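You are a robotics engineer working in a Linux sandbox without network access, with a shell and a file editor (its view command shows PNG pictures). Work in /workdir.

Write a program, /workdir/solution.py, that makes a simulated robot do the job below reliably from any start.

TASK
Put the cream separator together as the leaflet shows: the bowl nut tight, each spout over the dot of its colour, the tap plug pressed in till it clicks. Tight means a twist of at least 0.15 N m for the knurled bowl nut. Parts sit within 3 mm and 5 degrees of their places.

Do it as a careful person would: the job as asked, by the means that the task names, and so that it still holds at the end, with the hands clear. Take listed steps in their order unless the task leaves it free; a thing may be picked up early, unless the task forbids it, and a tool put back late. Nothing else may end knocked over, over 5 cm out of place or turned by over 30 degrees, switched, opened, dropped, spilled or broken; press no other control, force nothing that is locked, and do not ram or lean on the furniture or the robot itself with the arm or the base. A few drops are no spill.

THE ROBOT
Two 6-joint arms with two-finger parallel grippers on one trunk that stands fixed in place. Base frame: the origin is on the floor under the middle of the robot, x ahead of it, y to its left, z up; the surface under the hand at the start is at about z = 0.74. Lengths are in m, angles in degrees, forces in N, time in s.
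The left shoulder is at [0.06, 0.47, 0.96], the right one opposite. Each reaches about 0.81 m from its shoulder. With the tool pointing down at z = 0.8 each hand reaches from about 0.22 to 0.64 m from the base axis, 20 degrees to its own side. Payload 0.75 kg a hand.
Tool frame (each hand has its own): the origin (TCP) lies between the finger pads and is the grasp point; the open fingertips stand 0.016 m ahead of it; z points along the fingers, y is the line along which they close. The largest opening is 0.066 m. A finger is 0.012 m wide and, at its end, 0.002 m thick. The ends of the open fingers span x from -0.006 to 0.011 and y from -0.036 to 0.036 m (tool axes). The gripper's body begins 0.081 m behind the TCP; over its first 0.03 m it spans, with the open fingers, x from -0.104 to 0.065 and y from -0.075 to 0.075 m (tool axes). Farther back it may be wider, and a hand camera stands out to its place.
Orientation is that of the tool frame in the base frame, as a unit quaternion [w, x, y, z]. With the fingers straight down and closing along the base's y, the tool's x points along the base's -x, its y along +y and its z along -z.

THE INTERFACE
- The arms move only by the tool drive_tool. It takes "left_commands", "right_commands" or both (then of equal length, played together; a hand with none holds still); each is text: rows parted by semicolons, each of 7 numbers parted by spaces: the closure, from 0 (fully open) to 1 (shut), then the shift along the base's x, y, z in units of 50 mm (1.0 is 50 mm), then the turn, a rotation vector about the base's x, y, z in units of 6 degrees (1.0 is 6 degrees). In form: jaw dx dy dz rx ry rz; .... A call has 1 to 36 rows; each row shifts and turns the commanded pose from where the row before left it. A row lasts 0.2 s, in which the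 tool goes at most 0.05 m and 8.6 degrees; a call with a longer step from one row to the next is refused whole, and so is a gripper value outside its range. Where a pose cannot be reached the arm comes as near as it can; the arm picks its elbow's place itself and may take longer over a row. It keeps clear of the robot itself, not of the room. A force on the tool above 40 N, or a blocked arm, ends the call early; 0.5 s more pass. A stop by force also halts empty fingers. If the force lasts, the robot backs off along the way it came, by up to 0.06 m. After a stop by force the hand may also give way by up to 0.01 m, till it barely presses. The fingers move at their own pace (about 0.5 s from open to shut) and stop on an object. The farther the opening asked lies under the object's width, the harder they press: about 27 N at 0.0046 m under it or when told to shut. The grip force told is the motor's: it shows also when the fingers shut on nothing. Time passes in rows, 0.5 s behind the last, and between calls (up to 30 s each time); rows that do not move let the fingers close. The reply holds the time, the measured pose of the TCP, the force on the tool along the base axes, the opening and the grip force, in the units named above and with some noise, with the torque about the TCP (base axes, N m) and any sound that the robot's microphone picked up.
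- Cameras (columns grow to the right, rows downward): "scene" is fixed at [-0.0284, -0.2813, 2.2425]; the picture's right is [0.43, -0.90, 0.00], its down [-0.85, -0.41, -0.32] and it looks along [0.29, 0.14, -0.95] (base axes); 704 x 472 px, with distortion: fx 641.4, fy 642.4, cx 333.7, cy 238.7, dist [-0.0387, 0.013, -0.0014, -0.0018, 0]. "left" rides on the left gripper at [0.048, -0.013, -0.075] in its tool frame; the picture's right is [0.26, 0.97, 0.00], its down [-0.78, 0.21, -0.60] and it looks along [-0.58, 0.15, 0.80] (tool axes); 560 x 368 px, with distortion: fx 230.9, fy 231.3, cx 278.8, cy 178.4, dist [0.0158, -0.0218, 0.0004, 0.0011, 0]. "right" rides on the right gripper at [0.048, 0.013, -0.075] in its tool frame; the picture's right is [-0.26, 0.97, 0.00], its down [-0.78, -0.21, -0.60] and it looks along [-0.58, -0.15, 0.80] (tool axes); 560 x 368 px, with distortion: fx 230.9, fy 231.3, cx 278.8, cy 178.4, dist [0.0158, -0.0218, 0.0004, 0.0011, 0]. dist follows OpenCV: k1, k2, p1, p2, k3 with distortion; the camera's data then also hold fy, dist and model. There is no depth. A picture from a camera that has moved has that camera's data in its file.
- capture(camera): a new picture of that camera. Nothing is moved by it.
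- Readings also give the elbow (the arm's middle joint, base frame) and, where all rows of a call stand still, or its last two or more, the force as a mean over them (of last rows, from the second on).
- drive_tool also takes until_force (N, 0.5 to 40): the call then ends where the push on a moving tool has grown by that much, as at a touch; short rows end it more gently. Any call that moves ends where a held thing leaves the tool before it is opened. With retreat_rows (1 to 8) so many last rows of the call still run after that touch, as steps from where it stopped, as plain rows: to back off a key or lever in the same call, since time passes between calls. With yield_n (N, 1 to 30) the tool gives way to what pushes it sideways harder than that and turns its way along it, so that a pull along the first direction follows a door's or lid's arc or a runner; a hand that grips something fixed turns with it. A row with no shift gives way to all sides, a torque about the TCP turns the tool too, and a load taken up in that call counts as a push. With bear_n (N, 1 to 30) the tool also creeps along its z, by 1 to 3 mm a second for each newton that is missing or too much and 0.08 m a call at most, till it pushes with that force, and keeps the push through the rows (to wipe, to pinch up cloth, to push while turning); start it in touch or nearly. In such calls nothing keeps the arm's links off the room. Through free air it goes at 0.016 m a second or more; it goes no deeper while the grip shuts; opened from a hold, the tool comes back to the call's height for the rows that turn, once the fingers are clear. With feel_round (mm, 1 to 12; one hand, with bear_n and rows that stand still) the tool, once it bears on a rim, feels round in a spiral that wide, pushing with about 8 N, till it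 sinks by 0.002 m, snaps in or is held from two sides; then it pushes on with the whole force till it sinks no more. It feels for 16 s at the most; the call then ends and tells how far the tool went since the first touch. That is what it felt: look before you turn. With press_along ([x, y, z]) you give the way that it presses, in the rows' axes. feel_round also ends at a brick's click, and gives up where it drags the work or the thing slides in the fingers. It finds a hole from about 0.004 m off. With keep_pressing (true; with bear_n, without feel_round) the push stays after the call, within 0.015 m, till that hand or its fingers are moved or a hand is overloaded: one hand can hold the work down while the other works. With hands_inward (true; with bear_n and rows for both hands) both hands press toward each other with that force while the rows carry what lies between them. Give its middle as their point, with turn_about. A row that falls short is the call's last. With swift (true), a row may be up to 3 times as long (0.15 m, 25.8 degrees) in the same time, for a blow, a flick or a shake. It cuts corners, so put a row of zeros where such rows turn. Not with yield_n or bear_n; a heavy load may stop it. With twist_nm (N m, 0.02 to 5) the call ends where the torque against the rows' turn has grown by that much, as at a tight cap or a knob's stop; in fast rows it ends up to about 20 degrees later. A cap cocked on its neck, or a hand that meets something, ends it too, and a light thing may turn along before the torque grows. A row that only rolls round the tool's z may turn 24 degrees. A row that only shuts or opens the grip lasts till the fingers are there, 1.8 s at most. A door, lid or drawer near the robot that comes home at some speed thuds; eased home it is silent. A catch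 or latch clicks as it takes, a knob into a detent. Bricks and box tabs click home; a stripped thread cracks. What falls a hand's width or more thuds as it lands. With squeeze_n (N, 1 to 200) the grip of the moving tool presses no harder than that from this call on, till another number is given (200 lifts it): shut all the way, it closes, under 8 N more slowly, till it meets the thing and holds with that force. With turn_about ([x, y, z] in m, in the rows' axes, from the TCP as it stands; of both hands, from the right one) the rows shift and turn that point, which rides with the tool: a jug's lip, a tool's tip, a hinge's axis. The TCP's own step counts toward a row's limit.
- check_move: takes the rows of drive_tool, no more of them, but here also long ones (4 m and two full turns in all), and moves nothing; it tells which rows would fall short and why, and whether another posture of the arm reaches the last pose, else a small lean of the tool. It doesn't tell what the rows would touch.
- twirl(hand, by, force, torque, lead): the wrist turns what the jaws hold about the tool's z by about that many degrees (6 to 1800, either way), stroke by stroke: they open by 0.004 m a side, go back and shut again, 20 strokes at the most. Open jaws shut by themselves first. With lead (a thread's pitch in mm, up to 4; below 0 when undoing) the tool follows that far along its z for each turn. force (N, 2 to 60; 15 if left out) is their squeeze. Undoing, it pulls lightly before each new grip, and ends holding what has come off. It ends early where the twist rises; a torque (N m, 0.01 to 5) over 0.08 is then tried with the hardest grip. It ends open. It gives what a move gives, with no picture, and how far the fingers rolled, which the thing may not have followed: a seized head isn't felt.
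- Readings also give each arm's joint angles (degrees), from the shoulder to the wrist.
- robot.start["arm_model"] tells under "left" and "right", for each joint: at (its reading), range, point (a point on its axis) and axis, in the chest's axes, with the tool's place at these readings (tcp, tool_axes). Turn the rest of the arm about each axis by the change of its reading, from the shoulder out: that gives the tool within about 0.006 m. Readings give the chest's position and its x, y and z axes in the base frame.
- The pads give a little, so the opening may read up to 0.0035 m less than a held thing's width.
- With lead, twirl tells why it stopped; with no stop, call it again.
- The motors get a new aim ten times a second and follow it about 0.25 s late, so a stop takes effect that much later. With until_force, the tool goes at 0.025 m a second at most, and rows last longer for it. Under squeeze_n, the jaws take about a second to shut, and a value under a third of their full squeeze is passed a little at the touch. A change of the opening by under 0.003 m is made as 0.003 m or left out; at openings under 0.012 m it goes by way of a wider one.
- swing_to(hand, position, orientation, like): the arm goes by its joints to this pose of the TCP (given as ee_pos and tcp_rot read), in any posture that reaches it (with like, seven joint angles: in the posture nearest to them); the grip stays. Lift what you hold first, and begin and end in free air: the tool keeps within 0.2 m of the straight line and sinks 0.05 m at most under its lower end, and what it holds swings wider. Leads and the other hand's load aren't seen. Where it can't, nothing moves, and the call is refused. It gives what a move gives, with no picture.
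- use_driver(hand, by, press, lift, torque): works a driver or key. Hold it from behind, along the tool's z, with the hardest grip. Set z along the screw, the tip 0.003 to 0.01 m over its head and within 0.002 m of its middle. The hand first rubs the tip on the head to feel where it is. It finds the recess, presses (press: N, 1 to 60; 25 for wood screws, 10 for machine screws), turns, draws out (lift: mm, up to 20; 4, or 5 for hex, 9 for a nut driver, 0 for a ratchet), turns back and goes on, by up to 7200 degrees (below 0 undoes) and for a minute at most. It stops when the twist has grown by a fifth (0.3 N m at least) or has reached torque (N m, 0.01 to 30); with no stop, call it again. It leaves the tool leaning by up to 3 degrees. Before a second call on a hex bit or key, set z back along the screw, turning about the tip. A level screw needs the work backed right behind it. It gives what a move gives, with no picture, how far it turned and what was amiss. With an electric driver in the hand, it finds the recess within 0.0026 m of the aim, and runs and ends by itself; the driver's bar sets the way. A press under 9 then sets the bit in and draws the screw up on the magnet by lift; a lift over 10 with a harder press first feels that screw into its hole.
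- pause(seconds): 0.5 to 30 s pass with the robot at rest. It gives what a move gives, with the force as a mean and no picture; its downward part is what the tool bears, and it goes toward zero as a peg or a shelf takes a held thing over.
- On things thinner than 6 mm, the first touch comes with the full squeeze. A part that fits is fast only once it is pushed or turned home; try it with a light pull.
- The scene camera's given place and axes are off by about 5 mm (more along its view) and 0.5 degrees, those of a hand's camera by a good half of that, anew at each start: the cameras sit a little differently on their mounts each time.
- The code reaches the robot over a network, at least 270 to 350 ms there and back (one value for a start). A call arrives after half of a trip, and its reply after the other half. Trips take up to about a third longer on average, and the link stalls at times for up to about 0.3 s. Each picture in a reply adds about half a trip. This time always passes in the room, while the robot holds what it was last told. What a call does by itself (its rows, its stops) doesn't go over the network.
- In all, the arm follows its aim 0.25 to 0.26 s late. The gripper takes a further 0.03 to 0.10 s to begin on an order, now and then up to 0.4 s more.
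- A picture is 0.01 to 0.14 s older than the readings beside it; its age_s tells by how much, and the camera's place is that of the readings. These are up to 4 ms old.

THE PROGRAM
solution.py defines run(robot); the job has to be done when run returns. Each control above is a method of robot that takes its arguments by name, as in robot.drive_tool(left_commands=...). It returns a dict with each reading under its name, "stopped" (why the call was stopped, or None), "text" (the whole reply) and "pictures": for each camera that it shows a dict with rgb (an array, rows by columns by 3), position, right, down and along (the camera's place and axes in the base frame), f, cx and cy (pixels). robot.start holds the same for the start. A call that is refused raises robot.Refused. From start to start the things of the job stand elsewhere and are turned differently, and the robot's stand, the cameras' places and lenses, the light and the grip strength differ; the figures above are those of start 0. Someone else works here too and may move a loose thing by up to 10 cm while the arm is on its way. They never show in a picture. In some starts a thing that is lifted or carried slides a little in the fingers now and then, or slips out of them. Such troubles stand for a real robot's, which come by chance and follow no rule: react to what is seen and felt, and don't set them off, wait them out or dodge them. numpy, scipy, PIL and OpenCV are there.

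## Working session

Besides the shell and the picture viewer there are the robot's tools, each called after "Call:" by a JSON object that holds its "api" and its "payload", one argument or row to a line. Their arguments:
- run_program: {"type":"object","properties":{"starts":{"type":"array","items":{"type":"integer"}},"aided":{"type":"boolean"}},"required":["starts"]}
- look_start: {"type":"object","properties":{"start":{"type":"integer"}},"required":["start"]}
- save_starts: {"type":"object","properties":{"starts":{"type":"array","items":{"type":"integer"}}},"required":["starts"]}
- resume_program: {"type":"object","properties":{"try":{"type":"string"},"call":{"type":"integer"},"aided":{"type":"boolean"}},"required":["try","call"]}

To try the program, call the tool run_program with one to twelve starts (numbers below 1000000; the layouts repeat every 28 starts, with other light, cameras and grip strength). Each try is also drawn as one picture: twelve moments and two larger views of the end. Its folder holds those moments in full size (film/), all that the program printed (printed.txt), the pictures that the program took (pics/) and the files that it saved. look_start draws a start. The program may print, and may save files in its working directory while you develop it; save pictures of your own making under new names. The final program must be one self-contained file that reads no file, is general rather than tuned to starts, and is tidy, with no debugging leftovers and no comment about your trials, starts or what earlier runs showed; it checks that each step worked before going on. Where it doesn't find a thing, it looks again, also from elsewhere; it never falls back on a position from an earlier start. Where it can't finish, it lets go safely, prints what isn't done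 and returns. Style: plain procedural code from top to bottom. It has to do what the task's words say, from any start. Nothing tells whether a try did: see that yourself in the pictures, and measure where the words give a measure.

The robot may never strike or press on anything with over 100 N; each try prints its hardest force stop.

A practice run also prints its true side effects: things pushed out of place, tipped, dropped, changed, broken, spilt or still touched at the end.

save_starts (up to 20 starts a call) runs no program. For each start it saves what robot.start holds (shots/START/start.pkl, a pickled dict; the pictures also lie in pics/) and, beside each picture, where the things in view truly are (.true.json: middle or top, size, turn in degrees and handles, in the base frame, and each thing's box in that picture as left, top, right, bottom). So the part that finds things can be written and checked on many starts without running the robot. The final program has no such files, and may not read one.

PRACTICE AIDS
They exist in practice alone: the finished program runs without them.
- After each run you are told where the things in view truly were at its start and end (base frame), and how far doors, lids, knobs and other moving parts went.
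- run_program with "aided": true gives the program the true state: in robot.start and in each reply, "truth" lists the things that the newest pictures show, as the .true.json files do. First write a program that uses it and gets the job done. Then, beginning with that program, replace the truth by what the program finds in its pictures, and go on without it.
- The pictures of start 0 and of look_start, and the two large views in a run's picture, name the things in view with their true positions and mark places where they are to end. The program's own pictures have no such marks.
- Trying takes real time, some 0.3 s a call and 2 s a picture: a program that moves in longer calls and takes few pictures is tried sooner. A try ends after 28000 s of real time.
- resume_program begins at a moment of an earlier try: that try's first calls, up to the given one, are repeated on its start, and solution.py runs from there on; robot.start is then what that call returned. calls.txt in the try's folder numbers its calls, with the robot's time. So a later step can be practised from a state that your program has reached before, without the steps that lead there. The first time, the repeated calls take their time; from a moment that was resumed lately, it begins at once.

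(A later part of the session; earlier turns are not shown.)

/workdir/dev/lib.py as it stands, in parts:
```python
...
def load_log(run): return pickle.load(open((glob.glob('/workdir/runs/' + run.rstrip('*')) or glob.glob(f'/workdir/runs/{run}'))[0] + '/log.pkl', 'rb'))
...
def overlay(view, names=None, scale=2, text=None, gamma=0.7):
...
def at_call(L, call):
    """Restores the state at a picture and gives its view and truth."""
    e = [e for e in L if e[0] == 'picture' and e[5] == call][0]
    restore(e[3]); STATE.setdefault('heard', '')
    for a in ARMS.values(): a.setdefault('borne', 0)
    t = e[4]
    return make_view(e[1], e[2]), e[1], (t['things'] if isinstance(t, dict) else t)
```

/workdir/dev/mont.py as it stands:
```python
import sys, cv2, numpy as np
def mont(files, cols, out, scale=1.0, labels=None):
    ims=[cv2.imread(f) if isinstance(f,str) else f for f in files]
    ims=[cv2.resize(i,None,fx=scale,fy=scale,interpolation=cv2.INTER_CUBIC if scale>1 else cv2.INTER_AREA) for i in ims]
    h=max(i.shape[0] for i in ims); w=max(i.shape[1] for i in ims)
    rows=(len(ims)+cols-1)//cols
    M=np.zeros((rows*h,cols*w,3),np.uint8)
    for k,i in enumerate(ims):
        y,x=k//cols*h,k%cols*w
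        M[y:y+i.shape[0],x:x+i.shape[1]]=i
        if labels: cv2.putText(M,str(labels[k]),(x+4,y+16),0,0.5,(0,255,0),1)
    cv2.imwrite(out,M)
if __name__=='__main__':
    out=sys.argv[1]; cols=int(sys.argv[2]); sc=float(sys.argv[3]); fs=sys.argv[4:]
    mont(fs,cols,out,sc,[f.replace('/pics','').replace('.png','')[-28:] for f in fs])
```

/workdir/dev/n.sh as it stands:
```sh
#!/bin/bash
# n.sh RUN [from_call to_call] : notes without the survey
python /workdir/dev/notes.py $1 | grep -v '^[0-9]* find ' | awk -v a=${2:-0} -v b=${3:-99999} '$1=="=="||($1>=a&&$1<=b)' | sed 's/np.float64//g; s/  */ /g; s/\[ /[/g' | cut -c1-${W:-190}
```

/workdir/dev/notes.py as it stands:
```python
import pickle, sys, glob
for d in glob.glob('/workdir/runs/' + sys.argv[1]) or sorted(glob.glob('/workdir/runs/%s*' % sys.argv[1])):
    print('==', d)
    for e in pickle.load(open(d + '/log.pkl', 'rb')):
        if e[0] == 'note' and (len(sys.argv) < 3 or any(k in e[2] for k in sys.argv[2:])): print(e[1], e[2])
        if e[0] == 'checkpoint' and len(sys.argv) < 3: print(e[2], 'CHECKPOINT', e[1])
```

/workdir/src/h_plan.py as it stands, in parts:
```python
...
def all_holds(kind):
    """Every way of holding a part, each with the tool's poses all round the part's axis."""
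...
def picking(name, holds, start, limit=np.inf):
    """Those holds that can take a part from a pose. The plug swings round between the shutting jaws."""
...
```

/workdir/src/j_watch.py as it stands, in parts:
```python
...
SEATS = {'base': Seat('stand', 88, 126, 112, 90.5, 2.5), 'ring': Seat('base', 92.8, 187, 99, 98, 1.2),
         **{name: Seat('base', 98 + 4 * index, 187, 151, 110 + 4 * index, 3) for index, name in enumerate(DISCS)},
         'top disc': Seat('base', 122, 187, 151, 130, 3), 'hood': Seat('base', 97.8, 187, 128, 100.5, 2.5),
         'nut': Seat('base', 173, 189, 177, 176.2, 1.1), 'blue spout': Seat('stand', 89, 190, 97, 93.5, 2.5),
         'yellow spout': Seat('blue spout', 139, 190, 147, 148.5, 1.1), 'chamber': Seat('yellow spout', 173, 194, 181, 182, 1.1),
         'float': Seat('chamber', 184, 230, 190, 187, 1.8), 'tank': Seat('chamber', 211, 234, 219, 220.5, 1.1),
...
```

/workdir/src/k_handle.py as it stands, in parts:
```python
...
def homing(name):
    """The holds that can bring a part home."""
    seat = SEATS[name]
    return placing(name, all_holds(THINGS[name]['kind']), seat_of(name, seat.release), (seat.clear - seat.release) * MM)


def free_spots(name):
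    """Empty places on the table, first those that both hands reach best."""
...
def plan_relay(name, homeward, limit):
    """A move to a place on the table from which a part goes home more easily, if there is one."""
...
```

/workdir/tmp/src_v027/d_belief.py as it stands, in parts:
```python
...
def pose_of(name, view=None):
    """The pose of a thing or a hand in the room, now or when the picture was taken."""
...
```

```bash
cd /workdir; cat > dev/showm.py <<'P'
# showm.py RUN cols scale start:call,call start:call ... : pictures with the believed pose of NAME drawn (env NAME)
exec(open('/workdir/dev/lib.py').read())
import os
ims=[]
for a in sys.argv[4:]:
    s,cs=a.split(':'); L=load_log('%s_start%s'%(sys.argv[1],s))
    for c in cs.split(','):
        view,hand,truth=at_call(L,int(c))
        ims.append(overlay(view,[os.environ.get('NAME','plug')],float(sys.argv[3]),'%s c%s %s'%(s,c,hand[0]),0.6))
mont(ims,int(sys.argv[2]),'/workdir/tmp/m.png')
P
OMP_NUM_THREADS=1 python dev/showm.py 029 3 1 37:148,163 29:34,189 39:39,174,176,187 35:149; cat src/e_vision.py
```

```text
# ---------------------------------------------------------------- seeing

BINS = 8


def given_camera(picture):
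    u, _, v = np.linalg.svd(np.array([picture['right'], picture['down'], picture['along']], float).T)
    return frame(picture['position'], u @ v)


def project(view, points):
    """Pixels of points that are given in the camera's frame."""
    xy = points[..., :2] / np.maximum(points[..., 2:], 0.003)
    x, y = xy[..., 0], xy[..., 1]
    k1, k2, p1, p2 = view['dist'][:4]
    r2 = np.minimum(x * x + y * y, 2.5)
    radial = 1 + k1 * r2 + k2 * r2 * r2
    bent = np.stack([x * radial + 2 * p1 * x * y + p2 * (r2 + 2 * x * x), y * radial + p1 * (r2 + 2 * y * y) + 2 * p2 * x * y], -1)
    return bent * view['focal'] + view['centre']


def edge_pixels(view, T, points, tangents):
    at = project(view, carry(T, points))
    along = project(view, carry(T, points + 1e-4 * tangents)) - at
    along /= np.linalg.norm(along, axis=1, keepdims=True) + 1e-12
    return at, np.c_[-along[:, 1], along[:, 0]]


def pixel_values(image, at):
    """Values at whole pixels, zero outside the picture."""
    columns, rows = np.rint(at).astype(int).T
    inside = (columns >= 0) & (rows >= 0) & (columns < image.shape[1]) & (rows < image.shape[0])
    return (image[rows * inside, columns * inside].T * inside).T


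def clear_of_fingers(view):
    clear = np.zeros(view['size'], np.uint8)
    clear[5:-5, 5:-5] = 1
    tool = invert(camera_mount(view['hand']))
    for side in (1, -1):
        for hull in FINGER_HULLS:
            corners = project(view, carry(tool, (hull + [0, view['width'] / 2, 0]) * [1, side, 1]))
            cv2.fillConvexPoly(clear, cv2.convexHull(np.rint(corners).astype(np.int32)), 0)
    return cv2.erode(clear, np.ones((7, 7)))


def blank_view(hand, q, width=OPENING):
    """A view without a picture, to tell what would show from there."""
    view = dict(ARMS[hand]['lens'], q=q, width=width)
    other = other_hand(hand)
    view.update(clear=clear_of_fingers(view), other_hand=(tool_pose(other), hand_balls(ARMS[other]['width'])))
    return view


def make_view(hand, picture):
    q = inverse(hand, given_camera(picture) @ invert(ARMS[hand]['mount']))
    if q is not None:
        ARMS[hand]['q'] = q
    for side, arm in ARMS.items():
        let_wander(side, arm['q'])
    image = cv2.GaussianBlur(16 * np.sqrt(picture['rgb'].astype(np.float32) + 8), (0, 0), 0.7)
    return dict(blank_view(hand, ARMS[hand]['q'], ARMS[hand]['width']), rgb=picture['rgb'], image=image)


def photograph(hand):
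    reply = STATE['robot'].capture(camera=hand)
    picture = reply['pictures'][hand]
    record_picture(hand, picture, reply.get('truth'))  #dbg
    return make_view(hand, picture)


def edge_maps(view):
    """For each direction of an edge's normal, how much more edge lies at a pixel than round about."""
    if 'maps' not in view:
        gx, gy = (cv2.Sobel(view['image'], cv2.CV_32F, *order, scale=1 / 8) for order in ((1, 0), (0, 1)))
        cosine, sine = (gx * gx - gy * gy).mean(2), 2 * (gx * gy).mean(2)
        size = np.hypot(cosine, sine) + 1e-6
        strength = size / (size + 9) * view['clear']
        view['maps'] = []
        for angle in np.arange(BINS, dtype=np.float32) * 2 * np.pi / BINS:
            response = strength * np.maximum((cosine * np.cos(angle) + sine * np.sin(angle)) / size, 0) ** 2
            view['maps'].append(cv2.GaussianBlur(response, (0, 0), 0.8) - 0.8 * cv2.GaussianBlur(response, (0, 0), 4))
    return view['maps']


def hidden(points, eye, outline):
    """Which points have a solid of revolution between them and the eye, all in that solid's frame."""
    rays = eye - points
    length = np.linalg.norm(rays, axis=1, keepdims=True)
    (x, y, z), (u, v, w) = points.T[..., None], (rays / length).T[..., None]
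    (r0, z0), (r1, z1) = outline[:-1].T, outline[1:].T
    flat = np.abs(z1 - z0) < 1e-6
    slope = (r1 - r0) / np.where(flat, 1, z1 - z0)
    radius = r0 + slope * (z - z0)
    a, b, c = u * u + v * v - (slope * w) ** 2, x * u + y * v - radius * slope * w, x * x + y * y - radius ** 2
    with np.errstate(all='ignore'):
        t = (z0 - z) / w
        reach = np.hypot(x + t * u, y + t * v)
        hit = flat & (t > 1e-4) & (t < length) & ((reach - r0) * (reach - r1) <= 0)
        root = np.sqrt(b * b - a * c)
        for t in ((-b - root) / a, (-b + root) / a):
            part = (z + t * w - z0) / (z1 - z0)
            hit |= ~flat & (t > 1e-4) & (t < length) & (part >= 0) & (part <= 1)
    return hit.any(1)


def body_edges(solid, eye, spacing):
    """Points on a solid's corner circles and flanks, their tangents and the way out of the solid."""
    outline = solid['outline']
    sides = np.diff(outline, axis=0)
    outward = sides[:, ::-1] * [1, -1] / np.linalg.norm(sides, axis=1, keepdims=True)
    rows = []
    for corner, below, above in zip(outline, np.r_[[[0, -1]], outward], np.r_[outward, outward[-1:]]):
        count = max(10, int(2 * np.pi * corner[0] / spacing)) if corner[0] > 0 else 0
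        angles = np.arange(count) * 2 * np.pi / max(count, 1)
        if solid['rounded']:
            to_eye = np.c_[eye[0] * np.cos(angles) + eye[1] * np.sin(angles), np.full(count, eye[2])] - corner
            angles = angles[(to_eye @ below) * (to_eye @ above) < 0]
        rows.append(np.c_[angles, np.tile(np.r_[corner, below + above, 1, 0, 0], (len(angles), 1))])
    for corner, side, way in zip(outline, sides, outward):
        if abs(side[1]) > 3 * MM:
            cosine = (corner[0] + side[0] / side[1] * (eye[2] - corner[1])) / np.hypot(eye[0], eye[1])
            count = max(1, int(np.hypot(*side) / spacing)) if abs(cosine) < 0.97 else 0
            for sign in (1, -1):
                angle = np.arctan2(eye[1], eye[0]) + sign * np.arccos(np.clip(cosine, -1, 1))
                along = corner + side * ((np.arange(count) + 0.5) / max(count, 1))[:, None]
                rows.append(np.c_[np.full(count, angle), along, np.tile(np.r_[way, 0, side / np.hypot(*side)], (count, 1))])
    angle, r, z, out_r, out_z, round_, along_r, along_z = np.concatenate(rows).T
    c, s = np.cos(angle), np.sin(angle)
    return np.c_[r * c, r * s, z], np.c_[along_r * c - round_ * s, along_r * s + round_ * c, along_z], np.c_[out_r * c, out_r * s, out_z]


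def blocked(kind, T, points):
    """Which points, in the camera's frame, lie behind a thing of this kind at the pose T."""
    out = np.zeros(len(points), bool)
    for solid in SHAPES[kind]:
        back = invert(T @ solid['place'])
        out |= hidden(carry(back, points), back[:3, 3], solid['outline'])
    return out


def visible_edges(view, kind, T, pitch=4.0, solids=None):
    """Edge points and tangents, in its own frame, that a thing at the pose T turns to the camera."""
    found = []
    for solid in SHAPES[kind][:solids]:
        eye = invert(T @ solid['place'])[:3, 3]
        spacing = pitch * np.linalg.norm(eye - solid['outline'][:, 1].mean() * UP) / view['focal'][0]
        points, tangents, outward = body_edges(solid, eye, spacing * (0.6 if solid['rounded'] else 1))
        R = solid['place'][:3, :3]
        found.append(np.c_[carry(solid['place'], points), tangents @ R.T, outward @ R.T])
    points, tangents, outward = np.hsplit(np.concatenate(found), 3)
    seen = ~blocked(kind, T, carry(T, points + 0.2 * MM * outward))
    return points[seen], tangents[seen]


def behind_box(back, half, points):
    """Which points, in the camera's frame, have a box before them."""
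    rays = points @ back[:3, :3].T + 1e-9
    crossings = np.array([(-half - back[:3, 3]) / rays, (half - back[:3, 3]) / rays])
    enter, leave = crossings.min(0).max(1), crossings.max(0).min(1)
    return (0 < enter) & (enter < np.minimum(leave, 0.99))


def uncovered(view, name, points):
    """Which points, in the camera's frame, are in the picture and hidden by no hand and no other thing."""
    free = (pixel_values(view['clear'], project(view, points)) > 0) & (points[:, 2] > 0.02)
    room = invert(camera_pose(view))
    T, balls = view['other_hand']
    centres, lengths = carry(room @ T, balls[:, :3]), np.linalg.norm(points, axis=1, keepdims=True)
    along = points / lengths @ centres.T
    free &= ~(((centres ** 2).sum(1) - along ** 2 < balls[:, 3] ** 2) & (along > 0) & (along < lengths)).any(1)
    for back, half in fixtures():
        free &= ~behind_box(back @ invert(room), half, points)
    for other, thing in THINGS.items():
        if other != name and not thing['lost'] and free.any():
            T = room @ pose_of(other, view)
            rays = points[free]
            nearest = rays * np.clip(rays @ T[:3, 3] / (rays * rays).sum(1), 0, 1)[:, None]
            near = np.flatnonzero(free)[np.linalg.norm(nearest - T[:3, 3], axis=1) < REACH[thing['kind']]]
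            if len(near):
                free[near] = ~blocked(thing['kind'], T, points[near] * (1 - 1.5 * MM / lengths[near]))
    return free


REACH = {kind: max(np.linalg.norm(solid['place'][:3, 3]) + np.hypot(*solid['outline'].T).max() for solid in solids)
         for kind, solids in SHAPES.items()}


def sum_over_shifts(images, at, reach):
    """For each shift of the points by up to reach pixels, the sum of each one's image at its place."""
    total = np.zeros((2 * reach + 1, 2 * reach + 1), np.float32)
    for image, (column, row) in zip(images, np.rint(at).astype(int) - reach):
        patch = image[max(row, 0):max(row + 2 * reach + 1, 0), max(column, 0):max(column + 2 * reach + 1, 0)]
        total[max(-row, 0):max(-row, 0) + patch.shape[0], max(-column, 0):max(-column, 0) + patch.shape[1]] += patch
    return total


def direction_bins(normals):
    return np.rint(np.arctan2(normals[:, 1], normals[:, 0]) / np.pi * BINS).astype(int) % BINS


def match_scores(view, at, normals, reach):
    maps = edge_maps(view)
    seen = sum_over_shifts([view['clear']] * len(at), at, reach)
    return sum_over_shifts([maps[k] for k in direction_bins(normals)], at, reach) / np.maximum(seen, 0.7 * len(at))


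def nearest_edges(view, at, normals, reach):
    """How far along each normal the likeliest edge lies, and its strength (zero where there is none)."""
    steps = np.arange(-reach - 1, reach + 1.01, 0.5)
    lanes = []
    for aside in (-1.2, 0, 1.2):
        grid = ((at + aside * normals[:, ::-1] * [1, -1])[:, None] + steps[:, None] * normals[:, None]).astype(np.float32)
        lanes.append(cv2.remap(view['image'], grid[..., 0], grid[..., 1], cv2.INTER_CUBIC, borderMode=cv2.BORDER_REPLICATE))
    section = sum(lanes) / 3
    slope = np.linalg.norm(section[:, 2:] - section[:, :-2], axis=2) / np.sqrt(3)
    inner = slope[:, 1:-1]
    merit = (inner >= slope[:, :-2]) * (inner > slope[:, 2:]) * (inner > 2) * np.sqrt(inner) * np.exp(-(steps[2:-2] / reach) ** 2)
    rows, best = np.arange(len(at)), merit.argmax(1)
    before, peak, after = slope[rows, best], slope[rows, best + 1], slope[rows, best + 2]
    offset = steps[best + 2] + 0.25 * (before - after) / np.minimum(before - 2 * peak + after, -1e-6)
    return offset, peak * (merit.max(1) > 0)


def pixel_rates(view, T, points, normals):
    """How a nudge of the pose T moves each point along its normal in the picture."""
    P = carry(T, points)
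    scaled = normals * view['focal'] / P[:, 2:]
    rate = np.c_[scaled, -(scaled * P[:, :2]).sum(1) / P[:, 2]]
    return np.c_[rate, np.cross(P - T[:3, 3], rate)]


def pull_to_edges(view, fit, points, targets, normals, weights, tolerance):
    """Moves the fitted pose so that the points meet their targets, as far as its prior lets it."""
    weights = weights * 25 / (25 + weights.sum()) / 0.3 ** 2
    for _ in range(3):
        misses = ((targets - project(view, carry(fit['T'], points))) * normals).sum(1)
        J = pixel_rates(view, fit['T'], points, normals)
        weighted = J.T * weights / (1 + (misses / tolerance) ** 2)
        H, away = weighted @ J, difference(fit['T'], fit['prior'])
        balance = np.linalg.solve(np.eye(6) + H @ fit['C'], weighted @ misses + H @ away)
        fit.update(T=nudged(fit['T'], fit['C'] @ balance - away), information=H, pull=balance, surprise=balance @ fit['C'] @ balance)


def coarse_match(view, fit, points, tangents, limit):
    """Slides and scales the edges over the picture as far as the pose is in doubt."""
    at, normals = edge_pixels(view, fit['T'], points, tangents)
    middle, centre = at.mean(0), points.mean(0)
    radial = (at - middle) / np.maximum(np.linalg.norm(at - middle, axis=1, keepdims=True), 1e-6)
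    slide = pixel_rates(view, fit['T'], np.array([centre, centre]), np.eye(2))
    slide = slide @ fit['C'] @ slide.T + np.eye(2)
    size = np.linalg.norm(at - middle, axis=1).mean()
    grow = pixel_rates(view, fit['T'], points, radial).mean(0) - pixel_rates(view, fit['T'], centre[None], radial.mean(0)[None])[0]
    steps = min(int(2.5 * np.sqrt(grow @ fit['C'] @ grow) / 1.5), 4)
    reach = int(min(3.5 * np.sqrt(slide.diagonal().max()), limit))
    shifts = np.stack(np.meshgrid(*[np.arange(-reach, reach + 1)] * 2), -1)
    unlikely = 0.004 * ((shifts @ np.linalg.inv(slide)) * shifts).sum(2)
    best = None
    for step in range(-steps, steps + 1):
        scaled = middle + (at - middle) * (1 + 1.5 * step / size)
        scores = match_scores(view, scaled, normals, reach) - unlikely
        if best is None or scores.max() > best[0]:
            best = scores.max(), scaled + shifts.reshape(-1, 2)[scores.argmax()]
    pull_to_edges(view, fit, np.r_[points, points], np.r_[best[1], best[1]], np.repeat(np.eye(2), len(at), 0), np.full(2 * len(at), 0.01), 1e3)


def swing_pipe(view, name, fit):
    """Turns a fitted spout about its axis, as far as that is in doubt, to where its pipe shows best."""
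    T, solid = fit['T'], SHAPES[name][1]
    points, tangents = visible_edges(view, name, T, 3.0)
    outside = np.hypot(points[:, 0], points[:, 1]) > 0.06
    points, tangents = points[outside], tangents[outside]
    if len(points) < 10 or uncovered(view, name, carry(T, points)).sum() < 10:
        return
    doubt = max(np.sqrt(T[:3, 2] @ fit['C'][3:, 3:] @ T[:3, 2]), 0.5 * DEG)
    core, maps = carry(solid['place'], np.outer(np.arange(64, 116, 4) * MM, UP)), np.array(edge_maps(view)).transpose(1, 2, 0)
    best = -np.inf, T
    for yaw in np.arange(-3.5 * doubt, 3.5 * doubt, 0.4 * DEG):
        swung = T @ frame(R=about_z(yaw))
        at, normals = edge_pixels(view, swung, points, tangents)
        edges = pixel_values(maps, at)[np.arange(len(at)), direction_bins(normals)].mean()
        colour = pixel_values(tint_map(view, TINT[name]), project(view, carry(swung, core))).mean()
        best = max(best, (edges + 0.2 * colour - 0.002 * (yaw / doubt) ** 2, swung), key=lambda trial: trial[0])
    fit['T'] = best[1]


def fit_pose(view, name, edges=None, limit=60):
    """Fits a thing to the picture near where it is believed to be; None if too little of it shows."""
    T, A = predict(view, name)
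    fit = {'T': T, 'prior': T, 'C': A @ STATE['P'] @ A.T}
    for reach in (None, 3, 2, 1.5):
        if reach == 2 and name in DOTS:
            swing_pipe(view, name, fit)
        if edges is not None:
            points, tangents = edges
        elif reach in (None, 3) or reach == 2 and name in DOTS:
            points, tangents = visible_edges(view, THINGS[name]['kind'], fit['T'])
            free = uncovered(view, name, carry(fit['T'], points))
            points, tangents, fit['shown'] = points[free], tangents[free], free.mean() if len(free) else 0
        if len(points) < 12:
            return None
        if reach is None:
            coarse_match(view, fit, points, tangents, limit)
            continue
        at, normals = edge_pixels(view, fit['T'], points, tangents)
        offsets, strength = nearest_edges(view, at, normals, reach)
        pull_to_edges(view, fit, points, at + offsets[:, None] * normals, normals, np.minimum(strength / 8, 1), 0.15 * reach + 0.2)
    at, normals = edge_pixels(view, fit['T'], points, tangents)
    offsets, strength = nearest_edges(view, at, normals, 1.5)
    matches = np.minimum(strength / 5, 1) * np.exp(-(offsets / 0.9) ** 2)
    fit.update(quality=matches.mean(), count=len(points), outlying=matches[np.hypot(points[:, 0], points[:, 1]) > 0.065])
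    fit['drawn'] = at, matches  #dbg
    return fit


def finger_edges(width):
    points, tangents = [], []
    for side in (1, -1):
        corners = (FINGER_EDGE + [0, width / 2, 0]) * [1, side, 1]
        for a, b, parts in zip(corners, corners[1:], (np.linspace(0.2, 0.95, 24), np.linspace(0.25, 0.75, 8), np.linspace(0.05, 0.8, 24))):
            points += [a + part * (b - a) for part in parts]
            tangents += [(b - a) / np.linalg.norm(b - a)] * len(parts)
    return np.array(points), np.array(tangents)


def calibrate_mount(view):
    """Finds how the camera sits on the hand from the outline of the open fingers."""
    view['clear'] = np.ones_like(view['clear'])
    fit = fit_pose(view, view['hand'], finger_edges(view['width']))
    view.pop('maps', None)
    if fit['quality'] > 0.7:
        absorb(view, view['hand'], dict(fit, information=4 * fit['information']))
    view['clear'] = clear_of_fingers(view)
    record('mount', view['hand'], fit['quality'])  #dbg
    return fit['quality'] > 0.7


def start_up(robot):
    STATE.update(robot=robot, P=np.zeros((0, 0)), rack=[], leaflet=[], heard='')
    THINGS.clear()
    for hand in SIDE:
        ARMS[hand] = {'jaw': 0.0, 'way': np.zeros(6), 'errors': np.zeros(len(ARM_SPREAD)), 'slot': new_slot(ARM_SPREAD)}
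    take_readings(robot.start)
    for hand, arm in ARMS.items():
        arm['aim'] = arm['q'] + lead(hand, arm['q'], arm['way'])
        arm['seen_at'] = arm['q']
        picture = robot.start['pictures'][hand]
        arm['mount'] = invert(forward(hand, arm['q'])) @ given_camera(picture)
        arm['lens'] = {'hand': hand, 'size': picture['rgb'].shape[:2], 'dist': picture['dist'],
                       'focal': np.array([picture['f'], picture['fy']]), 'centre': np.array([picture['cx'], picture['cy']])}
    for hand in SIDE:
        calibrate_mount(make_view(hand, robot.start['pictures'][hand]))


def surface_points(kind, T):
    """Points on the side of a thing that faces the camera, in the camera's frame."""
    solid = SHAPES[kind][0]
    outline, eye = solid['outline'], invert(T)[:3, 3]
    angles = np.arange(12) * np.pi / 6
    points = []
    for corner, side in zip(outline, np.diff(outline, axis=0)):
        length = np.hypot(*side)
        count = max(1, round(length / (0.3 * outline[:, 0].max())))
        for r, z in corner + side * ((np.arange(count) + 0.5) / count)[:, None]:
            outward = np.c_[np.cos(angles) * side[1], np.sin(angles) * side[1], np.full(12, -side[0])] / length
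            ring = np.c_[r * np.cos(angles), r * np.sin(angles), np.full(12, z)] + 0.2 * MM * outward
            facing = ((eye - ring) * outward).sum(1) / np.linalg.norm(eye - ring, axis=1)
            points.append(ring[facing * length * r > 0.02 * outline[:, 0].max() ** 2])
    points = carry(T, np.concatenate(points))
    return points[~blocked(kind, T, points)]
```

View /workdir/tmp/m.png

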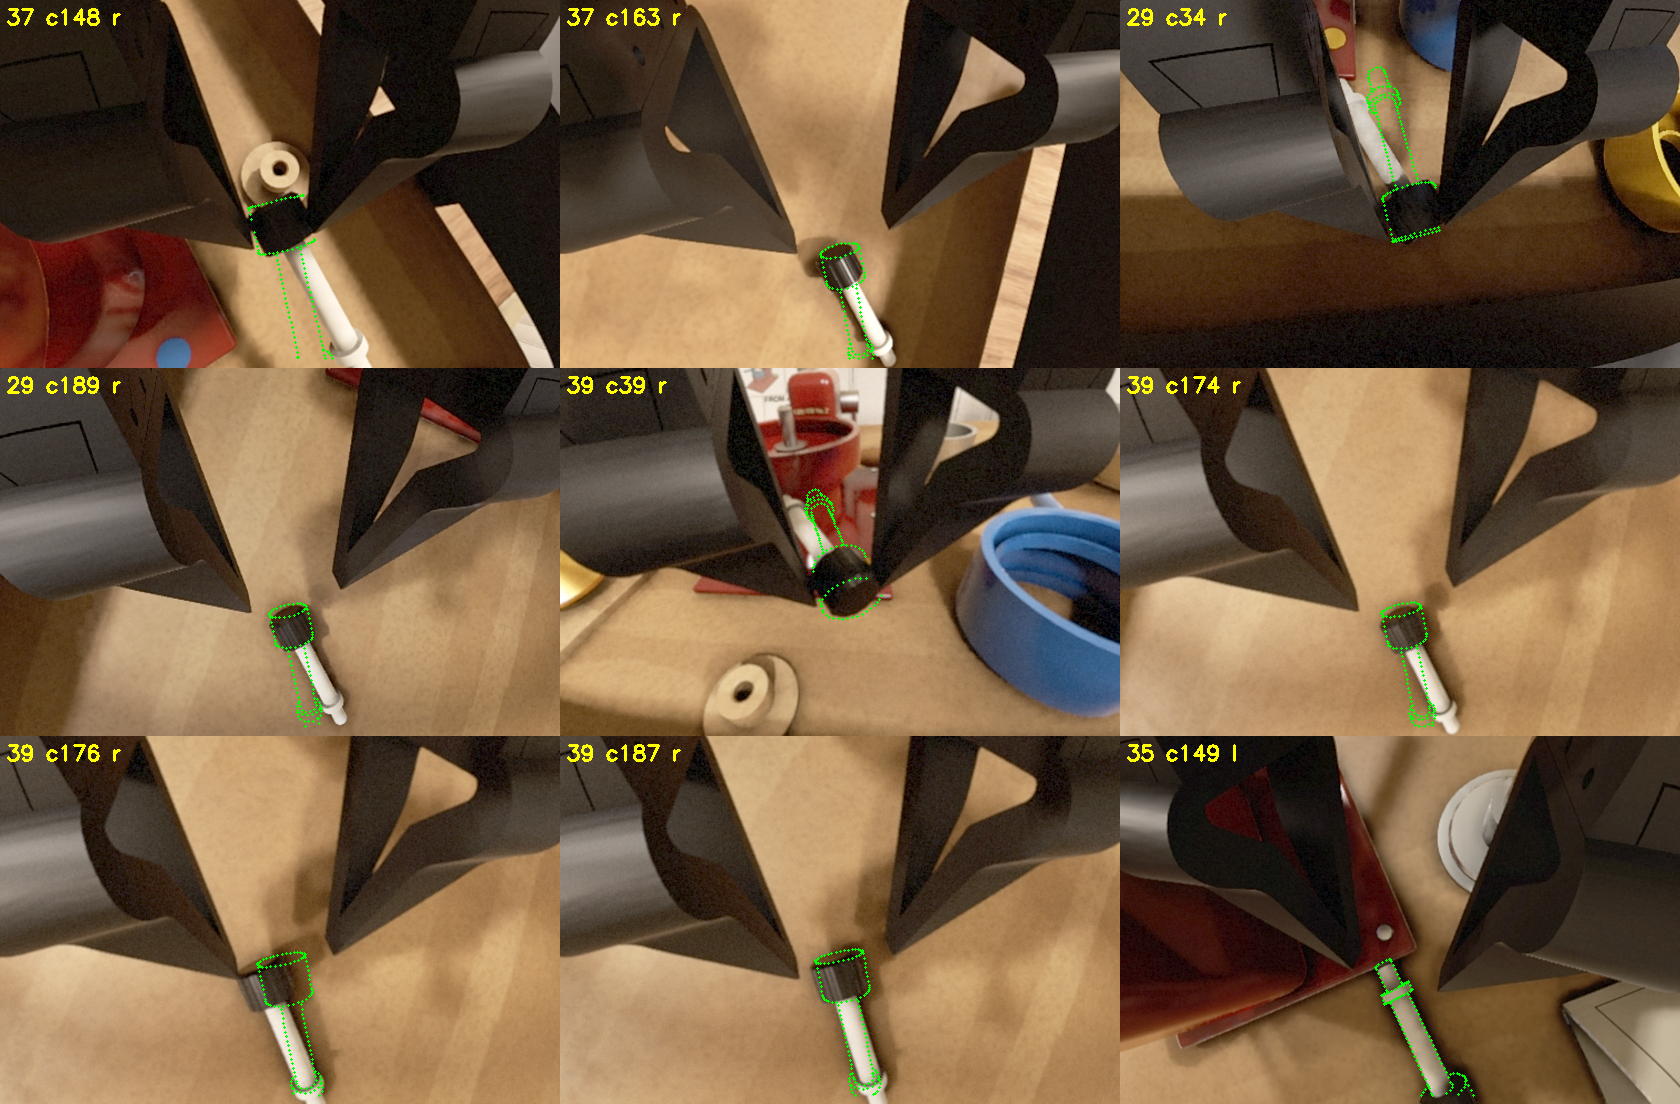

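```bash
cd /workdir; sed -n 1,30p src/f_find.py; sed -n '/^def footprint/,/^def find_leaflet/p' src/f_find.py | head -120; sed -n '/^def find_leaflet/,$p' src/f_find.py | tail -n +14
```

```text
# ---------------------------------------------------------------- finding things

RACK_LEVEL = {'ring': 18 * MM, 'disc': 19 * MM, 'top disc': 19 * MM}
TINT = {'stand': 'red', 'ring': 'red', 'blue spout': 'blue', 'yellow spout': 'yellow', 'top disc': 'yellow', 'nut': 'yellow',
        'disc': 'metal', 'base': 'metal', 'hood': 'metal', 'chamber': 'metal', 'tank': 'metal', 'float': 'white',
        'plug': 'white', 'holder': 'wood'}
DISCS = ['disc %d' % number for number in range(1, 7)]


def table_grid(pitch, height=0.0):
    x, y = np.meshgrid(np.arange(0.17, 0.82, pitch), np.arange(-0.76, 0.76, pitch), indexing='ij')
    return np.stack([x, y, np.full_like(x, TABLE + height)], -1)


def to_pixels(view, points):
    return project(view, carry(invert(camera_pose(view)), points))


def hues(rgb):
    rgb = rgb.astype(np.float32) + 8
    return np.stack([np.log(rgb[..., 1] / rgb[..., 0]), np.log(rgb[..., 2] / rgb[..., 0]), np.log(rgb.max(-1))], -1)


def learn_table_colour(views):
    """Colours are judged against the table's, which undoes each camera's cast and the light's."""
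    for hand, arm in ARMS.items():
        samples = []
        for view in views:
            if view['hand'] == hand:
                at = to_pixels(view, table_grid(0.01)[6:-14, 15:-15].reshape(-1, 3))
def footprint(name):
    """Where a thing's middle is, and how far round that nothing else can stand."""
    kind = THINGS[name]['kind']
    if kind == 'plug':
        return carry(pose_of(name), 41 * MM * UP), 8 * MM
    return pose_of(name)[:3, 3], SHAPES[kind][0]['outline'][:, 0].max()


def crowded(name):
    centre, radius = footprint(name)
    others = [footprint(other) for other, thing in THINGS.items() if other != name and not thing['lost'] and thing['parent'] is None]
    return any(np.linalg.norm((centre - middle)[:2]) < 0.8 * (radius + size) for middle, size in others)


def loose_spread(kind, sideways, disturbed=False):
    """How far a thing may be from where it is supposed to stand."""
    if kind == 'plug':
        return spread_of(sideways, 0.7, 1.2, 8)
    yaw = 3 if kind in DOTS else 0
    return spread_of(sideways, 4, 4, yaw) if disturbed else spread_of(sideways, 0.5 if kind in RACK_LEVEL else 0.2, 0.3, yaw)


def likeness(view, name, limit):
    """How well a picture shows a thing near where it is believed to be, with the fit; None if it would not show."""
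    let_wander(view['hand'], view['q'])
    fit = fit_pose(view, name, limit=limit)
    if fit is None or fit['shown'] < 0.27:
        return None
    return fit['quality'] * min(fit['shown'] + 0.55, 1) * min(tint_share(view, name, fit['T']) / 0.35, 1) * (fit['surprise'] < 30), fit


def witnesses(views, name):
    """The pictures that were taken near a thing, the nearest first."""
    distances = [np.linalg.norm(camera_pose(view)[:3, 3] - pose_of(name)[:3, 3]) for view in views]
    return [views[index] for index in np.argsort(distances) if distances[index] < 0.48]


def try_candidate(views, name, T, view, disturbed):
    """How well the pictures agree that a thing stands at this pose, and the pose made better."""
    kind = THINGS[name]['kind']
    believe(name, T, loose_spread(kind, 30, disturbed))
    if crowded(name):
        return None
    if name in DOTS:
        yaw, sureness = pipe_yaw(view, name, T, 184)
        believe(name, T @ frame(R=about_z(yaw)), loose_spread(kind, 30, disturbed))
        if sureness < 0.35:
            return None
    merit, fit = likeness(view, name, 5) or (0, None)
    if merit < 0.4:
        return 0, T
    step = STATE['P'] @ predict(view, name)[1].T @ fit['pull']
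    T, merits = nudged(THINGS[name]['T'], step[THINGS[name]['slot']]), [merit]
    believe(name, T, loose_spread(kind, 2, disturbed))
    for other in witnesses([other for other in views if other is not view], name):
        if len(merits) < 4:
            merits += (likeness(other, name, 60) or ())[:1]
    merits = sorted(merits)[-3:]
    return (sum(merits) + 0.2) / (len(merits) + 0.5), T


def find(views, name, least, disturbed=False):
    """Searches the pictures for a thing, or the newest of them for one that is not where it should be."""
    if name == 'plug':
        return find_plug(views)
    thing, candidates = THINGS[name], []
    kind, last = thing['kind'], pose_of(name)
    for view, level in itertools.product(views[-1:] if disturbed else views, {RACK_LEVEL.get(kind, 0.0)} | ({0.0} if disturbed else set())):
        candidates += [(score, T, view) for score, T in upright_candidates(view, kind, level) if score > 0.07]
    tried = []
    for _, T, view in sorted(candidates, key=lambda candidate: -candidate[0]):
        repeats = [merit for merit, other, _ in tried if np.linalg.norm(other[:3, 3] - T[:3, 3]) < 0.015]
        result = None if len(repeats) > 3 or any(repeats) else try_candidate(views, name, T, view, disturbed)
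        if result:
            tried.append((*result, view))
            if result[0] > 0.7 or len(tried) == 24:
                break
    merit, T, view = max(tried, key=lambda trial: trial[0], default=(0, None, None))
    record('find', name, [(round(t[0], 2), t[1][:2, 3].round(3)) for t in tried])  #dbg
    believe(name, T if merit > least else last, loose_spread(kind, 30, disturbed))
    thing['lost'] = merit <= least
    if merit > least:
        for other in [view] + witnesses([other for other in views if other is not view], name):
            let_wander(other['hand'], other['q'])
            track(other, name, 0.5, 5 if other is view else 60)
    return merit > least




def find_plug(views):
    """Searches the table and the stand's plate for a pale stick with a black end."""
    grid, best = table_grid(2.5 * MM), 0.6
    grid[..., 2] = cv2.blur(ground(grid), (17, 17)) + 9 * MM
    bare = (np.abs(grid - pose_of('stand')[:3, 3] - [0.1, 0, 0]) < [0.29, 0.55, 1]).all(-1)
    for back, half in STATE['rack']:
        bare &= (np.abs(carry(back, grid)) > half + 4 * MM)[..., :2].any(-1)
    for back, half in STATE['leaflet']:
        bare &= (np.abs(carry(back, grid) - [0.16, 0, 0]) > [0.15, half[1] + 0.07, 1]).any(-1)
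    pale, black, seen = table_maps(views, grid, bare)
    for yaw in np.arange(0, 360, 7.5) * DEG:
        along, across = stencil(22, 2.5, yaw)
        shaft, head = (along > -40) & (along < 21) & (across < 3.5), (np.abs(along - 32) < 8) & (across < 9)
        beside = (along > -52) & (along < 21) & (across < 14) & ((across > 9) | (along < -44))
        stick = np.maximum(share(pale, shaft) - 1.5 * share(pale, beside), 0) / (0.25 + 0.75 * share(seen, shaft))
        scores = np.sqrt(stick * np.maximum(share(black - pale, head) + 0.15, 0) / (0.4 + 0.75 * share(seen, head)))
        if scores.max() > best:
            best = scores.max()
            believe('plug', lying_plug(grid.reshape(-1, 3)[scores.argmax()], yaw), loose_spread('plug', 3))
    note('plug score', float(best), footprint('plug')[0] / MM, pose_of('plug')[:3, 2])  #dbg
    return known('plug')


def pipe_yaw(view, name, T, limit):
    """How far a spout's pipe has swung from the pose T, by where its colour shows round the cup, and how surely."""
    yaws, seen = np.arange(-limit, limit, 2) * DEG, invert(camera_pose(view)) @ T
    axis = carry(SHAPES[name][1]['place'], np.outer(np.arange(62, 114, 4) * MM, UP))
    points = np.concatenate([axis @ about_z(yaw).T for yaw in yaws])
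    free = uncovered(view, name, carry(seen, points)) & ~hidden(points, invert(seen)[:3, 3], SHAPES[name][0]['outline'] * 1.06)
    coloured = pixel_values(tint_map(view, TINT[name]), project(view, carry(seen, points))) * free
    shares = coloured.reshape(len(yaws), -1).sum(1) / (free.reshape(len(yaws), -1).sum(1) + 3)
    shares = np.convolve(shares, [0.1, 0.25, 0.3, 0.25, 0.1], 'same')
    return yaws[shares.argmax()], shares.max()


def footprint(name):
    """Where a thing's middle is, and how far round that nothing else can stand."""
    kind = THINGS[name]['kind']
    if kind == 'plug':
        return carry(pose_of(name), 41 * MM * UP), 8 * MM
    return pose_of(name)[:3, 3], SHAPES[kind][0]['outline'][:, 0].max()


def crowded(name):
    centre, radius = footprint(name)
    others = [footprint(other) for other, thing in THINGS.items() if other != name and not thing['lost'] and thing['parent'] is None]
    return any(np.linalg.norm((centre - middle)[:2]) < 0.8 * (radius + size) for middle, size in others)


def loose_spread(kind, sideways, disturbed=False):
    """How far a thing may be from where it is supposed to stand."""
    if kind == 'plug':
        return spread_of(sideways, 0.7, 1.2, 8)
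    yaw = 3 if kind in DOTS else 0
    return spread_of(sideways, 4, 4, yaw) if disturbed else spread_of(sideways, 0.5 if kind in RACK_LEVEL else 0.2, 0.3, yaw)


def likeness(view, name, limit):
    """How well a picture shows a thing near where it is believed to be, with the fit; None if it would not show."""
    let_wander(view['hand'], view['q'])
    fit = fit_pose(view, name, limit=limit)
    if fit is None or fit['shown'] < 0.27:
        return None
    return fit['quality'] * min(fit['shown'] + 0.55, 1) * min(tint_share(view, name, fit['T']) / 0.35, 1) * (fit['surprise'] < 30), fit


def witnesses(views, name):
    """The pictures that were taken near a thing, the nearest first."""
    distances = [np.linalg.norm(camera_pose(view)[:3, 3] - pose_of(name)[:3, 3]) for view in views]
    return [views[index] for index in np.argsort(distances) if distances[index] < 0.48]


def try_candidate(views, name, T, view, disturbed):
    """How well the pictures agree that a thing stands at this pose, and the pose made better."""
    kind = THINGS[name]['kind']
    believe(name, T, loose_spread(kind, 30, disturbed))
    if crowded(name):
        return None
    if name in DOTS:
        yaw, sureness = pipe_yaw(view, name, T, 184)
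        believe(name, T @ frame(R=about_z(yaw)), loose_spread(kind, 30, disturbed))
        if sureness < 0.35:
            return None
    merit, fit = likeness(view, name, 5) or (0, None)
    if merit < 0.4:
        return 0, T
    step = STATE['P'] @ predict(view, name)[1].T @ fit['pull']
    T, merits = nudged(THINGS[name]['T'], step[THINGS[name]['slot']]), [merit]
    believe(name, T, loose_spread(kind, 2, disturbed))
    for other in witnesses([other for other in views if other is not view], name):
        if len(merits) < 4:
            merits += (likeness(other, name, 60) or ())[:1]
    merits = sorted(merits)[-3:]
    return (sum(merits) + 0.2) / (len(merits) + 0.5), T


def find(views, name, least, disturbed=False):
    """Searches the pictures for a thing, or the newest of them for one that is not where it should be."""
    if name == 'plug':
        return find_plug(views)
    thing, candidates = THINGS[name], []
    kind, last = thing['kind'], pose_of(name)
    for view, level in itertools.product(views[-1:] if disturbed else views, {RACK_LEVEL.get(kind, 0.0)} | ({0.0} if disturbed else set())):
        candidates += [(score, T, view) for score, T in upright_candidates(view, kind, level) if score > 0.07]
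    tried = []
    for _, T, view in sorted(candidates, key=lambda candidate: -candidate[0]):
        repeats = [merit for merit, other, _ in tried if np.linalg.norm(other[:3, 3] - T[:3, 3]) < 0.015]
        result = None if len(repeats) > 3 or any(repeats) else try_candidate(views, name, T, view, disturbed)
        if result:
            tried.append((*result, view))
            if result[0] > 0.7 or len(tried) == 24:
                break
    merit, T, view = max(tried, key=lambda trial: trial[0], default=(0, None, None))
    record('find', name, [(round(t[0], 2), t[1][:2, 3].round(3)) for t in tried])  #dbg
    believe(name, T if merit > least else last, loose_spread(kind, 30, disturbed))
    thing['lost'] = merit <= least
    if merit > least:
        for other in [view] + witnesses([other for other in views if other is not view], name):
            let_wander(other['hand'], other['q'])
            track(other, name, 0.5, 5 if other is view else 60)
    return merit > least
```

```bash
cd /workdir; W=170 dev/n.sh 029_start55 | tail -n 32 | grep -v -E 'watch|pipe|post' | head -16;  W=170 dev/n.sh 029_start34 | tail -n 36 | grep -v -E 'watch|pipe|post' | head -24; cat > tmp/e.py <<'P'
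exec(open('/workdir/dev/lib.py').read())
L=load_log('029_start55'); calls=[e[5] for e in L if e[0]=='picture']
at_call(L,calls[-1])
for n in list(SEATS):
    if n not in ['blue spout','yellow spout','chamber','float','tank','plug']: del SEATS[n]
print(pose_of('float')[:3,3], pose_of('stand')[:3,3])
h=homing('float'); print('homing',[(x['hand'],x['tilt'],round(x['cost'],1)) for x in h])
p=picking('float',all_holds('float'),pose_of('float')); print('pick',[(x['hand'],x['tilt'],round(x['cost'],1)) for x in p])
print([ (s*1000).round() for s in free_spots('float')])
print(plan_relay('float',h,np.inf))
P
OMP_NUM_THREADS=1 python tmp/e.py | cut -c1-900
```

```text
91 sight yellow spout 0.82 moved [-0.1 0. -0. 0.1 -0.1 0.4] [None, 0.64] w 4.80
93 down to 9.50 [0. -0.4 8.6] [0.2, 1.5, 3.8]
97 turned yellow spout [0.5 0.1 1.8 -1.4]
97 inspect l yellow spout 0.59 [0.52, 0.63] [0.5 0.1 1.8 -1.4]
97 DONE fit the yellow spout [('skim milk ', [0.386, -0.124], [0.829, 0.887], 125.0, 0), ('cream spou', [0.386, -0.176], [0.879, 0.921], -126.0, 0)]
97 CHECKPOINT 2 fit the yellow spout
97 plan chamber right 20 0.42
99 take look chamber 0.73 [-0.1 -0.3 0. -0.1 0.1 0. ]
101 take look chamber 0.74 [-0.2 -0.1 0. -0. 0. 0. ]
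103 closed [-0.7 0.8 -0.9] after [-1.4 0.5 -0.7] width 4.80 32.10
105 sight chamber 0.79 moved [-3.2 0.1 0.6 0.2 0.1 -0.3] [0.53, None, None] w 4.80
107 sight chamber 0.79 moved [0. 0. 0. 0.2 -0. 0.7] [None, 0.8, 0.69] w 4.80
111 sight chamber 0.78 moved [0. 0. 0. 0.1 0. 0.5] [None, 0.73, None] w 4.80
113 down to 9.00 [0.4 -1.1 8.6] [1.2, 1.0, 4.0]
117 down to 9.00 [-0.3 -0.4 9.7] [-0.2, 1.1, 4.5]
121 inspect l chamber 0.58 [None, 0.69, 0.72] [0.5 0. 1.9 0. ]
66 DONE fit the blue spout [('skim milk ', [0.384, -0.026], [0.829, 0.887], 131.0, 0)]
66 CHECKPOINT 1 fit the blue spout
66 plan yellow spout right 20 0.88
68 take look yellow spout 0.74 [0.2 -0.4 0. -0.3 -0. 0.9]
70 take look yellow spout 0.79 [-0.1 -0.2 0.1 -0.2 0.1 5.2]
73 closed [-0. 0.3 -0.2] after [0.2 0.3 0.1] width 5.40 32.90
75 sight yellow spout 0.77 moved [-2.9 -0.5 2.3 0.7 -0.1 -0.4] [None, None] w 5.40
77 sight yellow spout 0.76 moved [0.2 -0.3 0. 0.4 -0. -0.4] [None, 0.64] w 5.40
83 turned yellow spout [1.1 19.5 0.2 -5.2]
85 sight yellow spout 0.79 moved [0. -0.2 0.2 0.4 -0.2 -0.2] [None, None] w 5.40
87 down to 9.50 [0.1 -0.4 7.8] [1.7, 3.3, 2.9]
91 turned yellow spout [1.5 -0.2 0.4 0. ]
91 inspect l yellow spout 0.66 [None, 0.78] [1.5 -0.2 0.4 0. ]
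91 DONE fit the yellow spout [('skim milk ', [0.384, -0.026], [0.829, 0.887], 131.0, 0), ('cream spou', [0.387, -0.076], [0.879, 0.921], -125.0, 0)]
91 CHECKPOINT 2 fit the yellow spout
91 plan chamber right 30 0.58
93 take look chamber None [0. 0. 0. 0. 0. 0.]
93 TROUBLE fit_part ('chamber',) a part is no longer where it was 
98 turned yellow spout [1.3 -0.1 0.4 0.2]
98 inspect l yellow spout 0.69 [None, 0.77] [1.3 -0.1 0.4 0.2]
100 search chamber right [580. -250. 1000.]
100 found chamber [576.5 -252.3 741.8]
100 plan chamber right 25 0.49
102 take look chamber 0.69 [0.5 0.6 -0.8 0.2 -0.8 0. ]
[0.4449 0.3573 0.7401] [ 0.4044 -0.1526  0.74  ]
homing [('right', 20, np.float64(0.4)), ('right', 15, np.float64(0.4)), ('right', 25, np.float64(0.5)), ('right', 10, np.float64(0.5)), ('right', 5, np.float64(0.7)), ('right', 30, np.float64(0.8)), ('right', 0, np.float64(1.0)), ('right', 0, np.float64(1.0)), ('right', -5, np.float64(1.3)), ('right', 35, np.float64(1.4)), ('right', -10, np.float64(1.6)), ('right', -15, np.float64(1.9)), ('right', -20, np.float64(2.3)), ('right', 40, np.float64(2.5)), ('right', -25, np.float64(2.8)), ('right', -30, np.float64(3.6)), ('right', -35, np.float64(5.0)), ('right', 45, np.float64(5.8)), ('right', -40, np.float64(7.8))]
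pick [('left', 15, np.float64(0.4)), ('left', 20, np.float64(0.4)), ('left', 10, np.float64(0.4)), ('left', 25, np.float64(0.5)), ('left', 5, np.float64(0.5)), ('left', 30, np.float64(0.6)), ('left', 0, np.float64(0.7)), ('left', 0, np.float64(0.7)), ('left', 35, np.float64(0.8)), ('left', -5, np.float64(1.0)), ('left', 40, np.float64(1.0)), ('left', -10, np.float64(1.2)), ('left', -15, np.float64(1.5)), ('left', -20, np.float64(1.9)), ('left', -25, np.float64(2.3)), ('left', -30, np.float64(2.7)), ('left', 45, np.float64(2.8)), ('left', 50, np.float64(3.1)), ('left', -35, np.float64(3.2)), ('left', 55, np.float64(3.3)), ('left', -40, np.float64(3.7)), ('left', -45, np.float64(5.7)), ('left', -50, np.float64(7.8))]
[array([550.,   0., 740.]), array([ 250., -220.,  740.]), array([510., 100., 740.]), array([610., -20., 740.]), array([ 290., -260.,  740.]), array([530., 160., 740.]), array([410., 240., 740.]), array([ 250., -300.,  740.]), array([ 350., -280.,  740.]), array([ 410., -280.,  740.]), array([ 310., -320.,  740.]), array([ 250., -360.,  740.]), array([ 470., -280.,  740.]), array([ 390., -340.,  740.]), array([ 450., -340.,  740.]), array([ 530., -300.,  740.]), array([ 250., -420.,  740.]), array([ 610., -260.,  740.]), array([ 310., -440.,  740.]), array([ 510., -360.,  740.]), array([ 430., -400.,  740.]), array([ 590., -320.,  740.]), array([ 250., -480.,  740.]), array([ 490., -420.,  740.]), array([ 570., -380.,  740.]), array([ 310., -500.,  740.]), array([ 390., -480.,  740.]), array([ 250., -540.,  740.]), array([ 610., -420.,  740.]), array([ 350., -540.,  740.])]
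None
```

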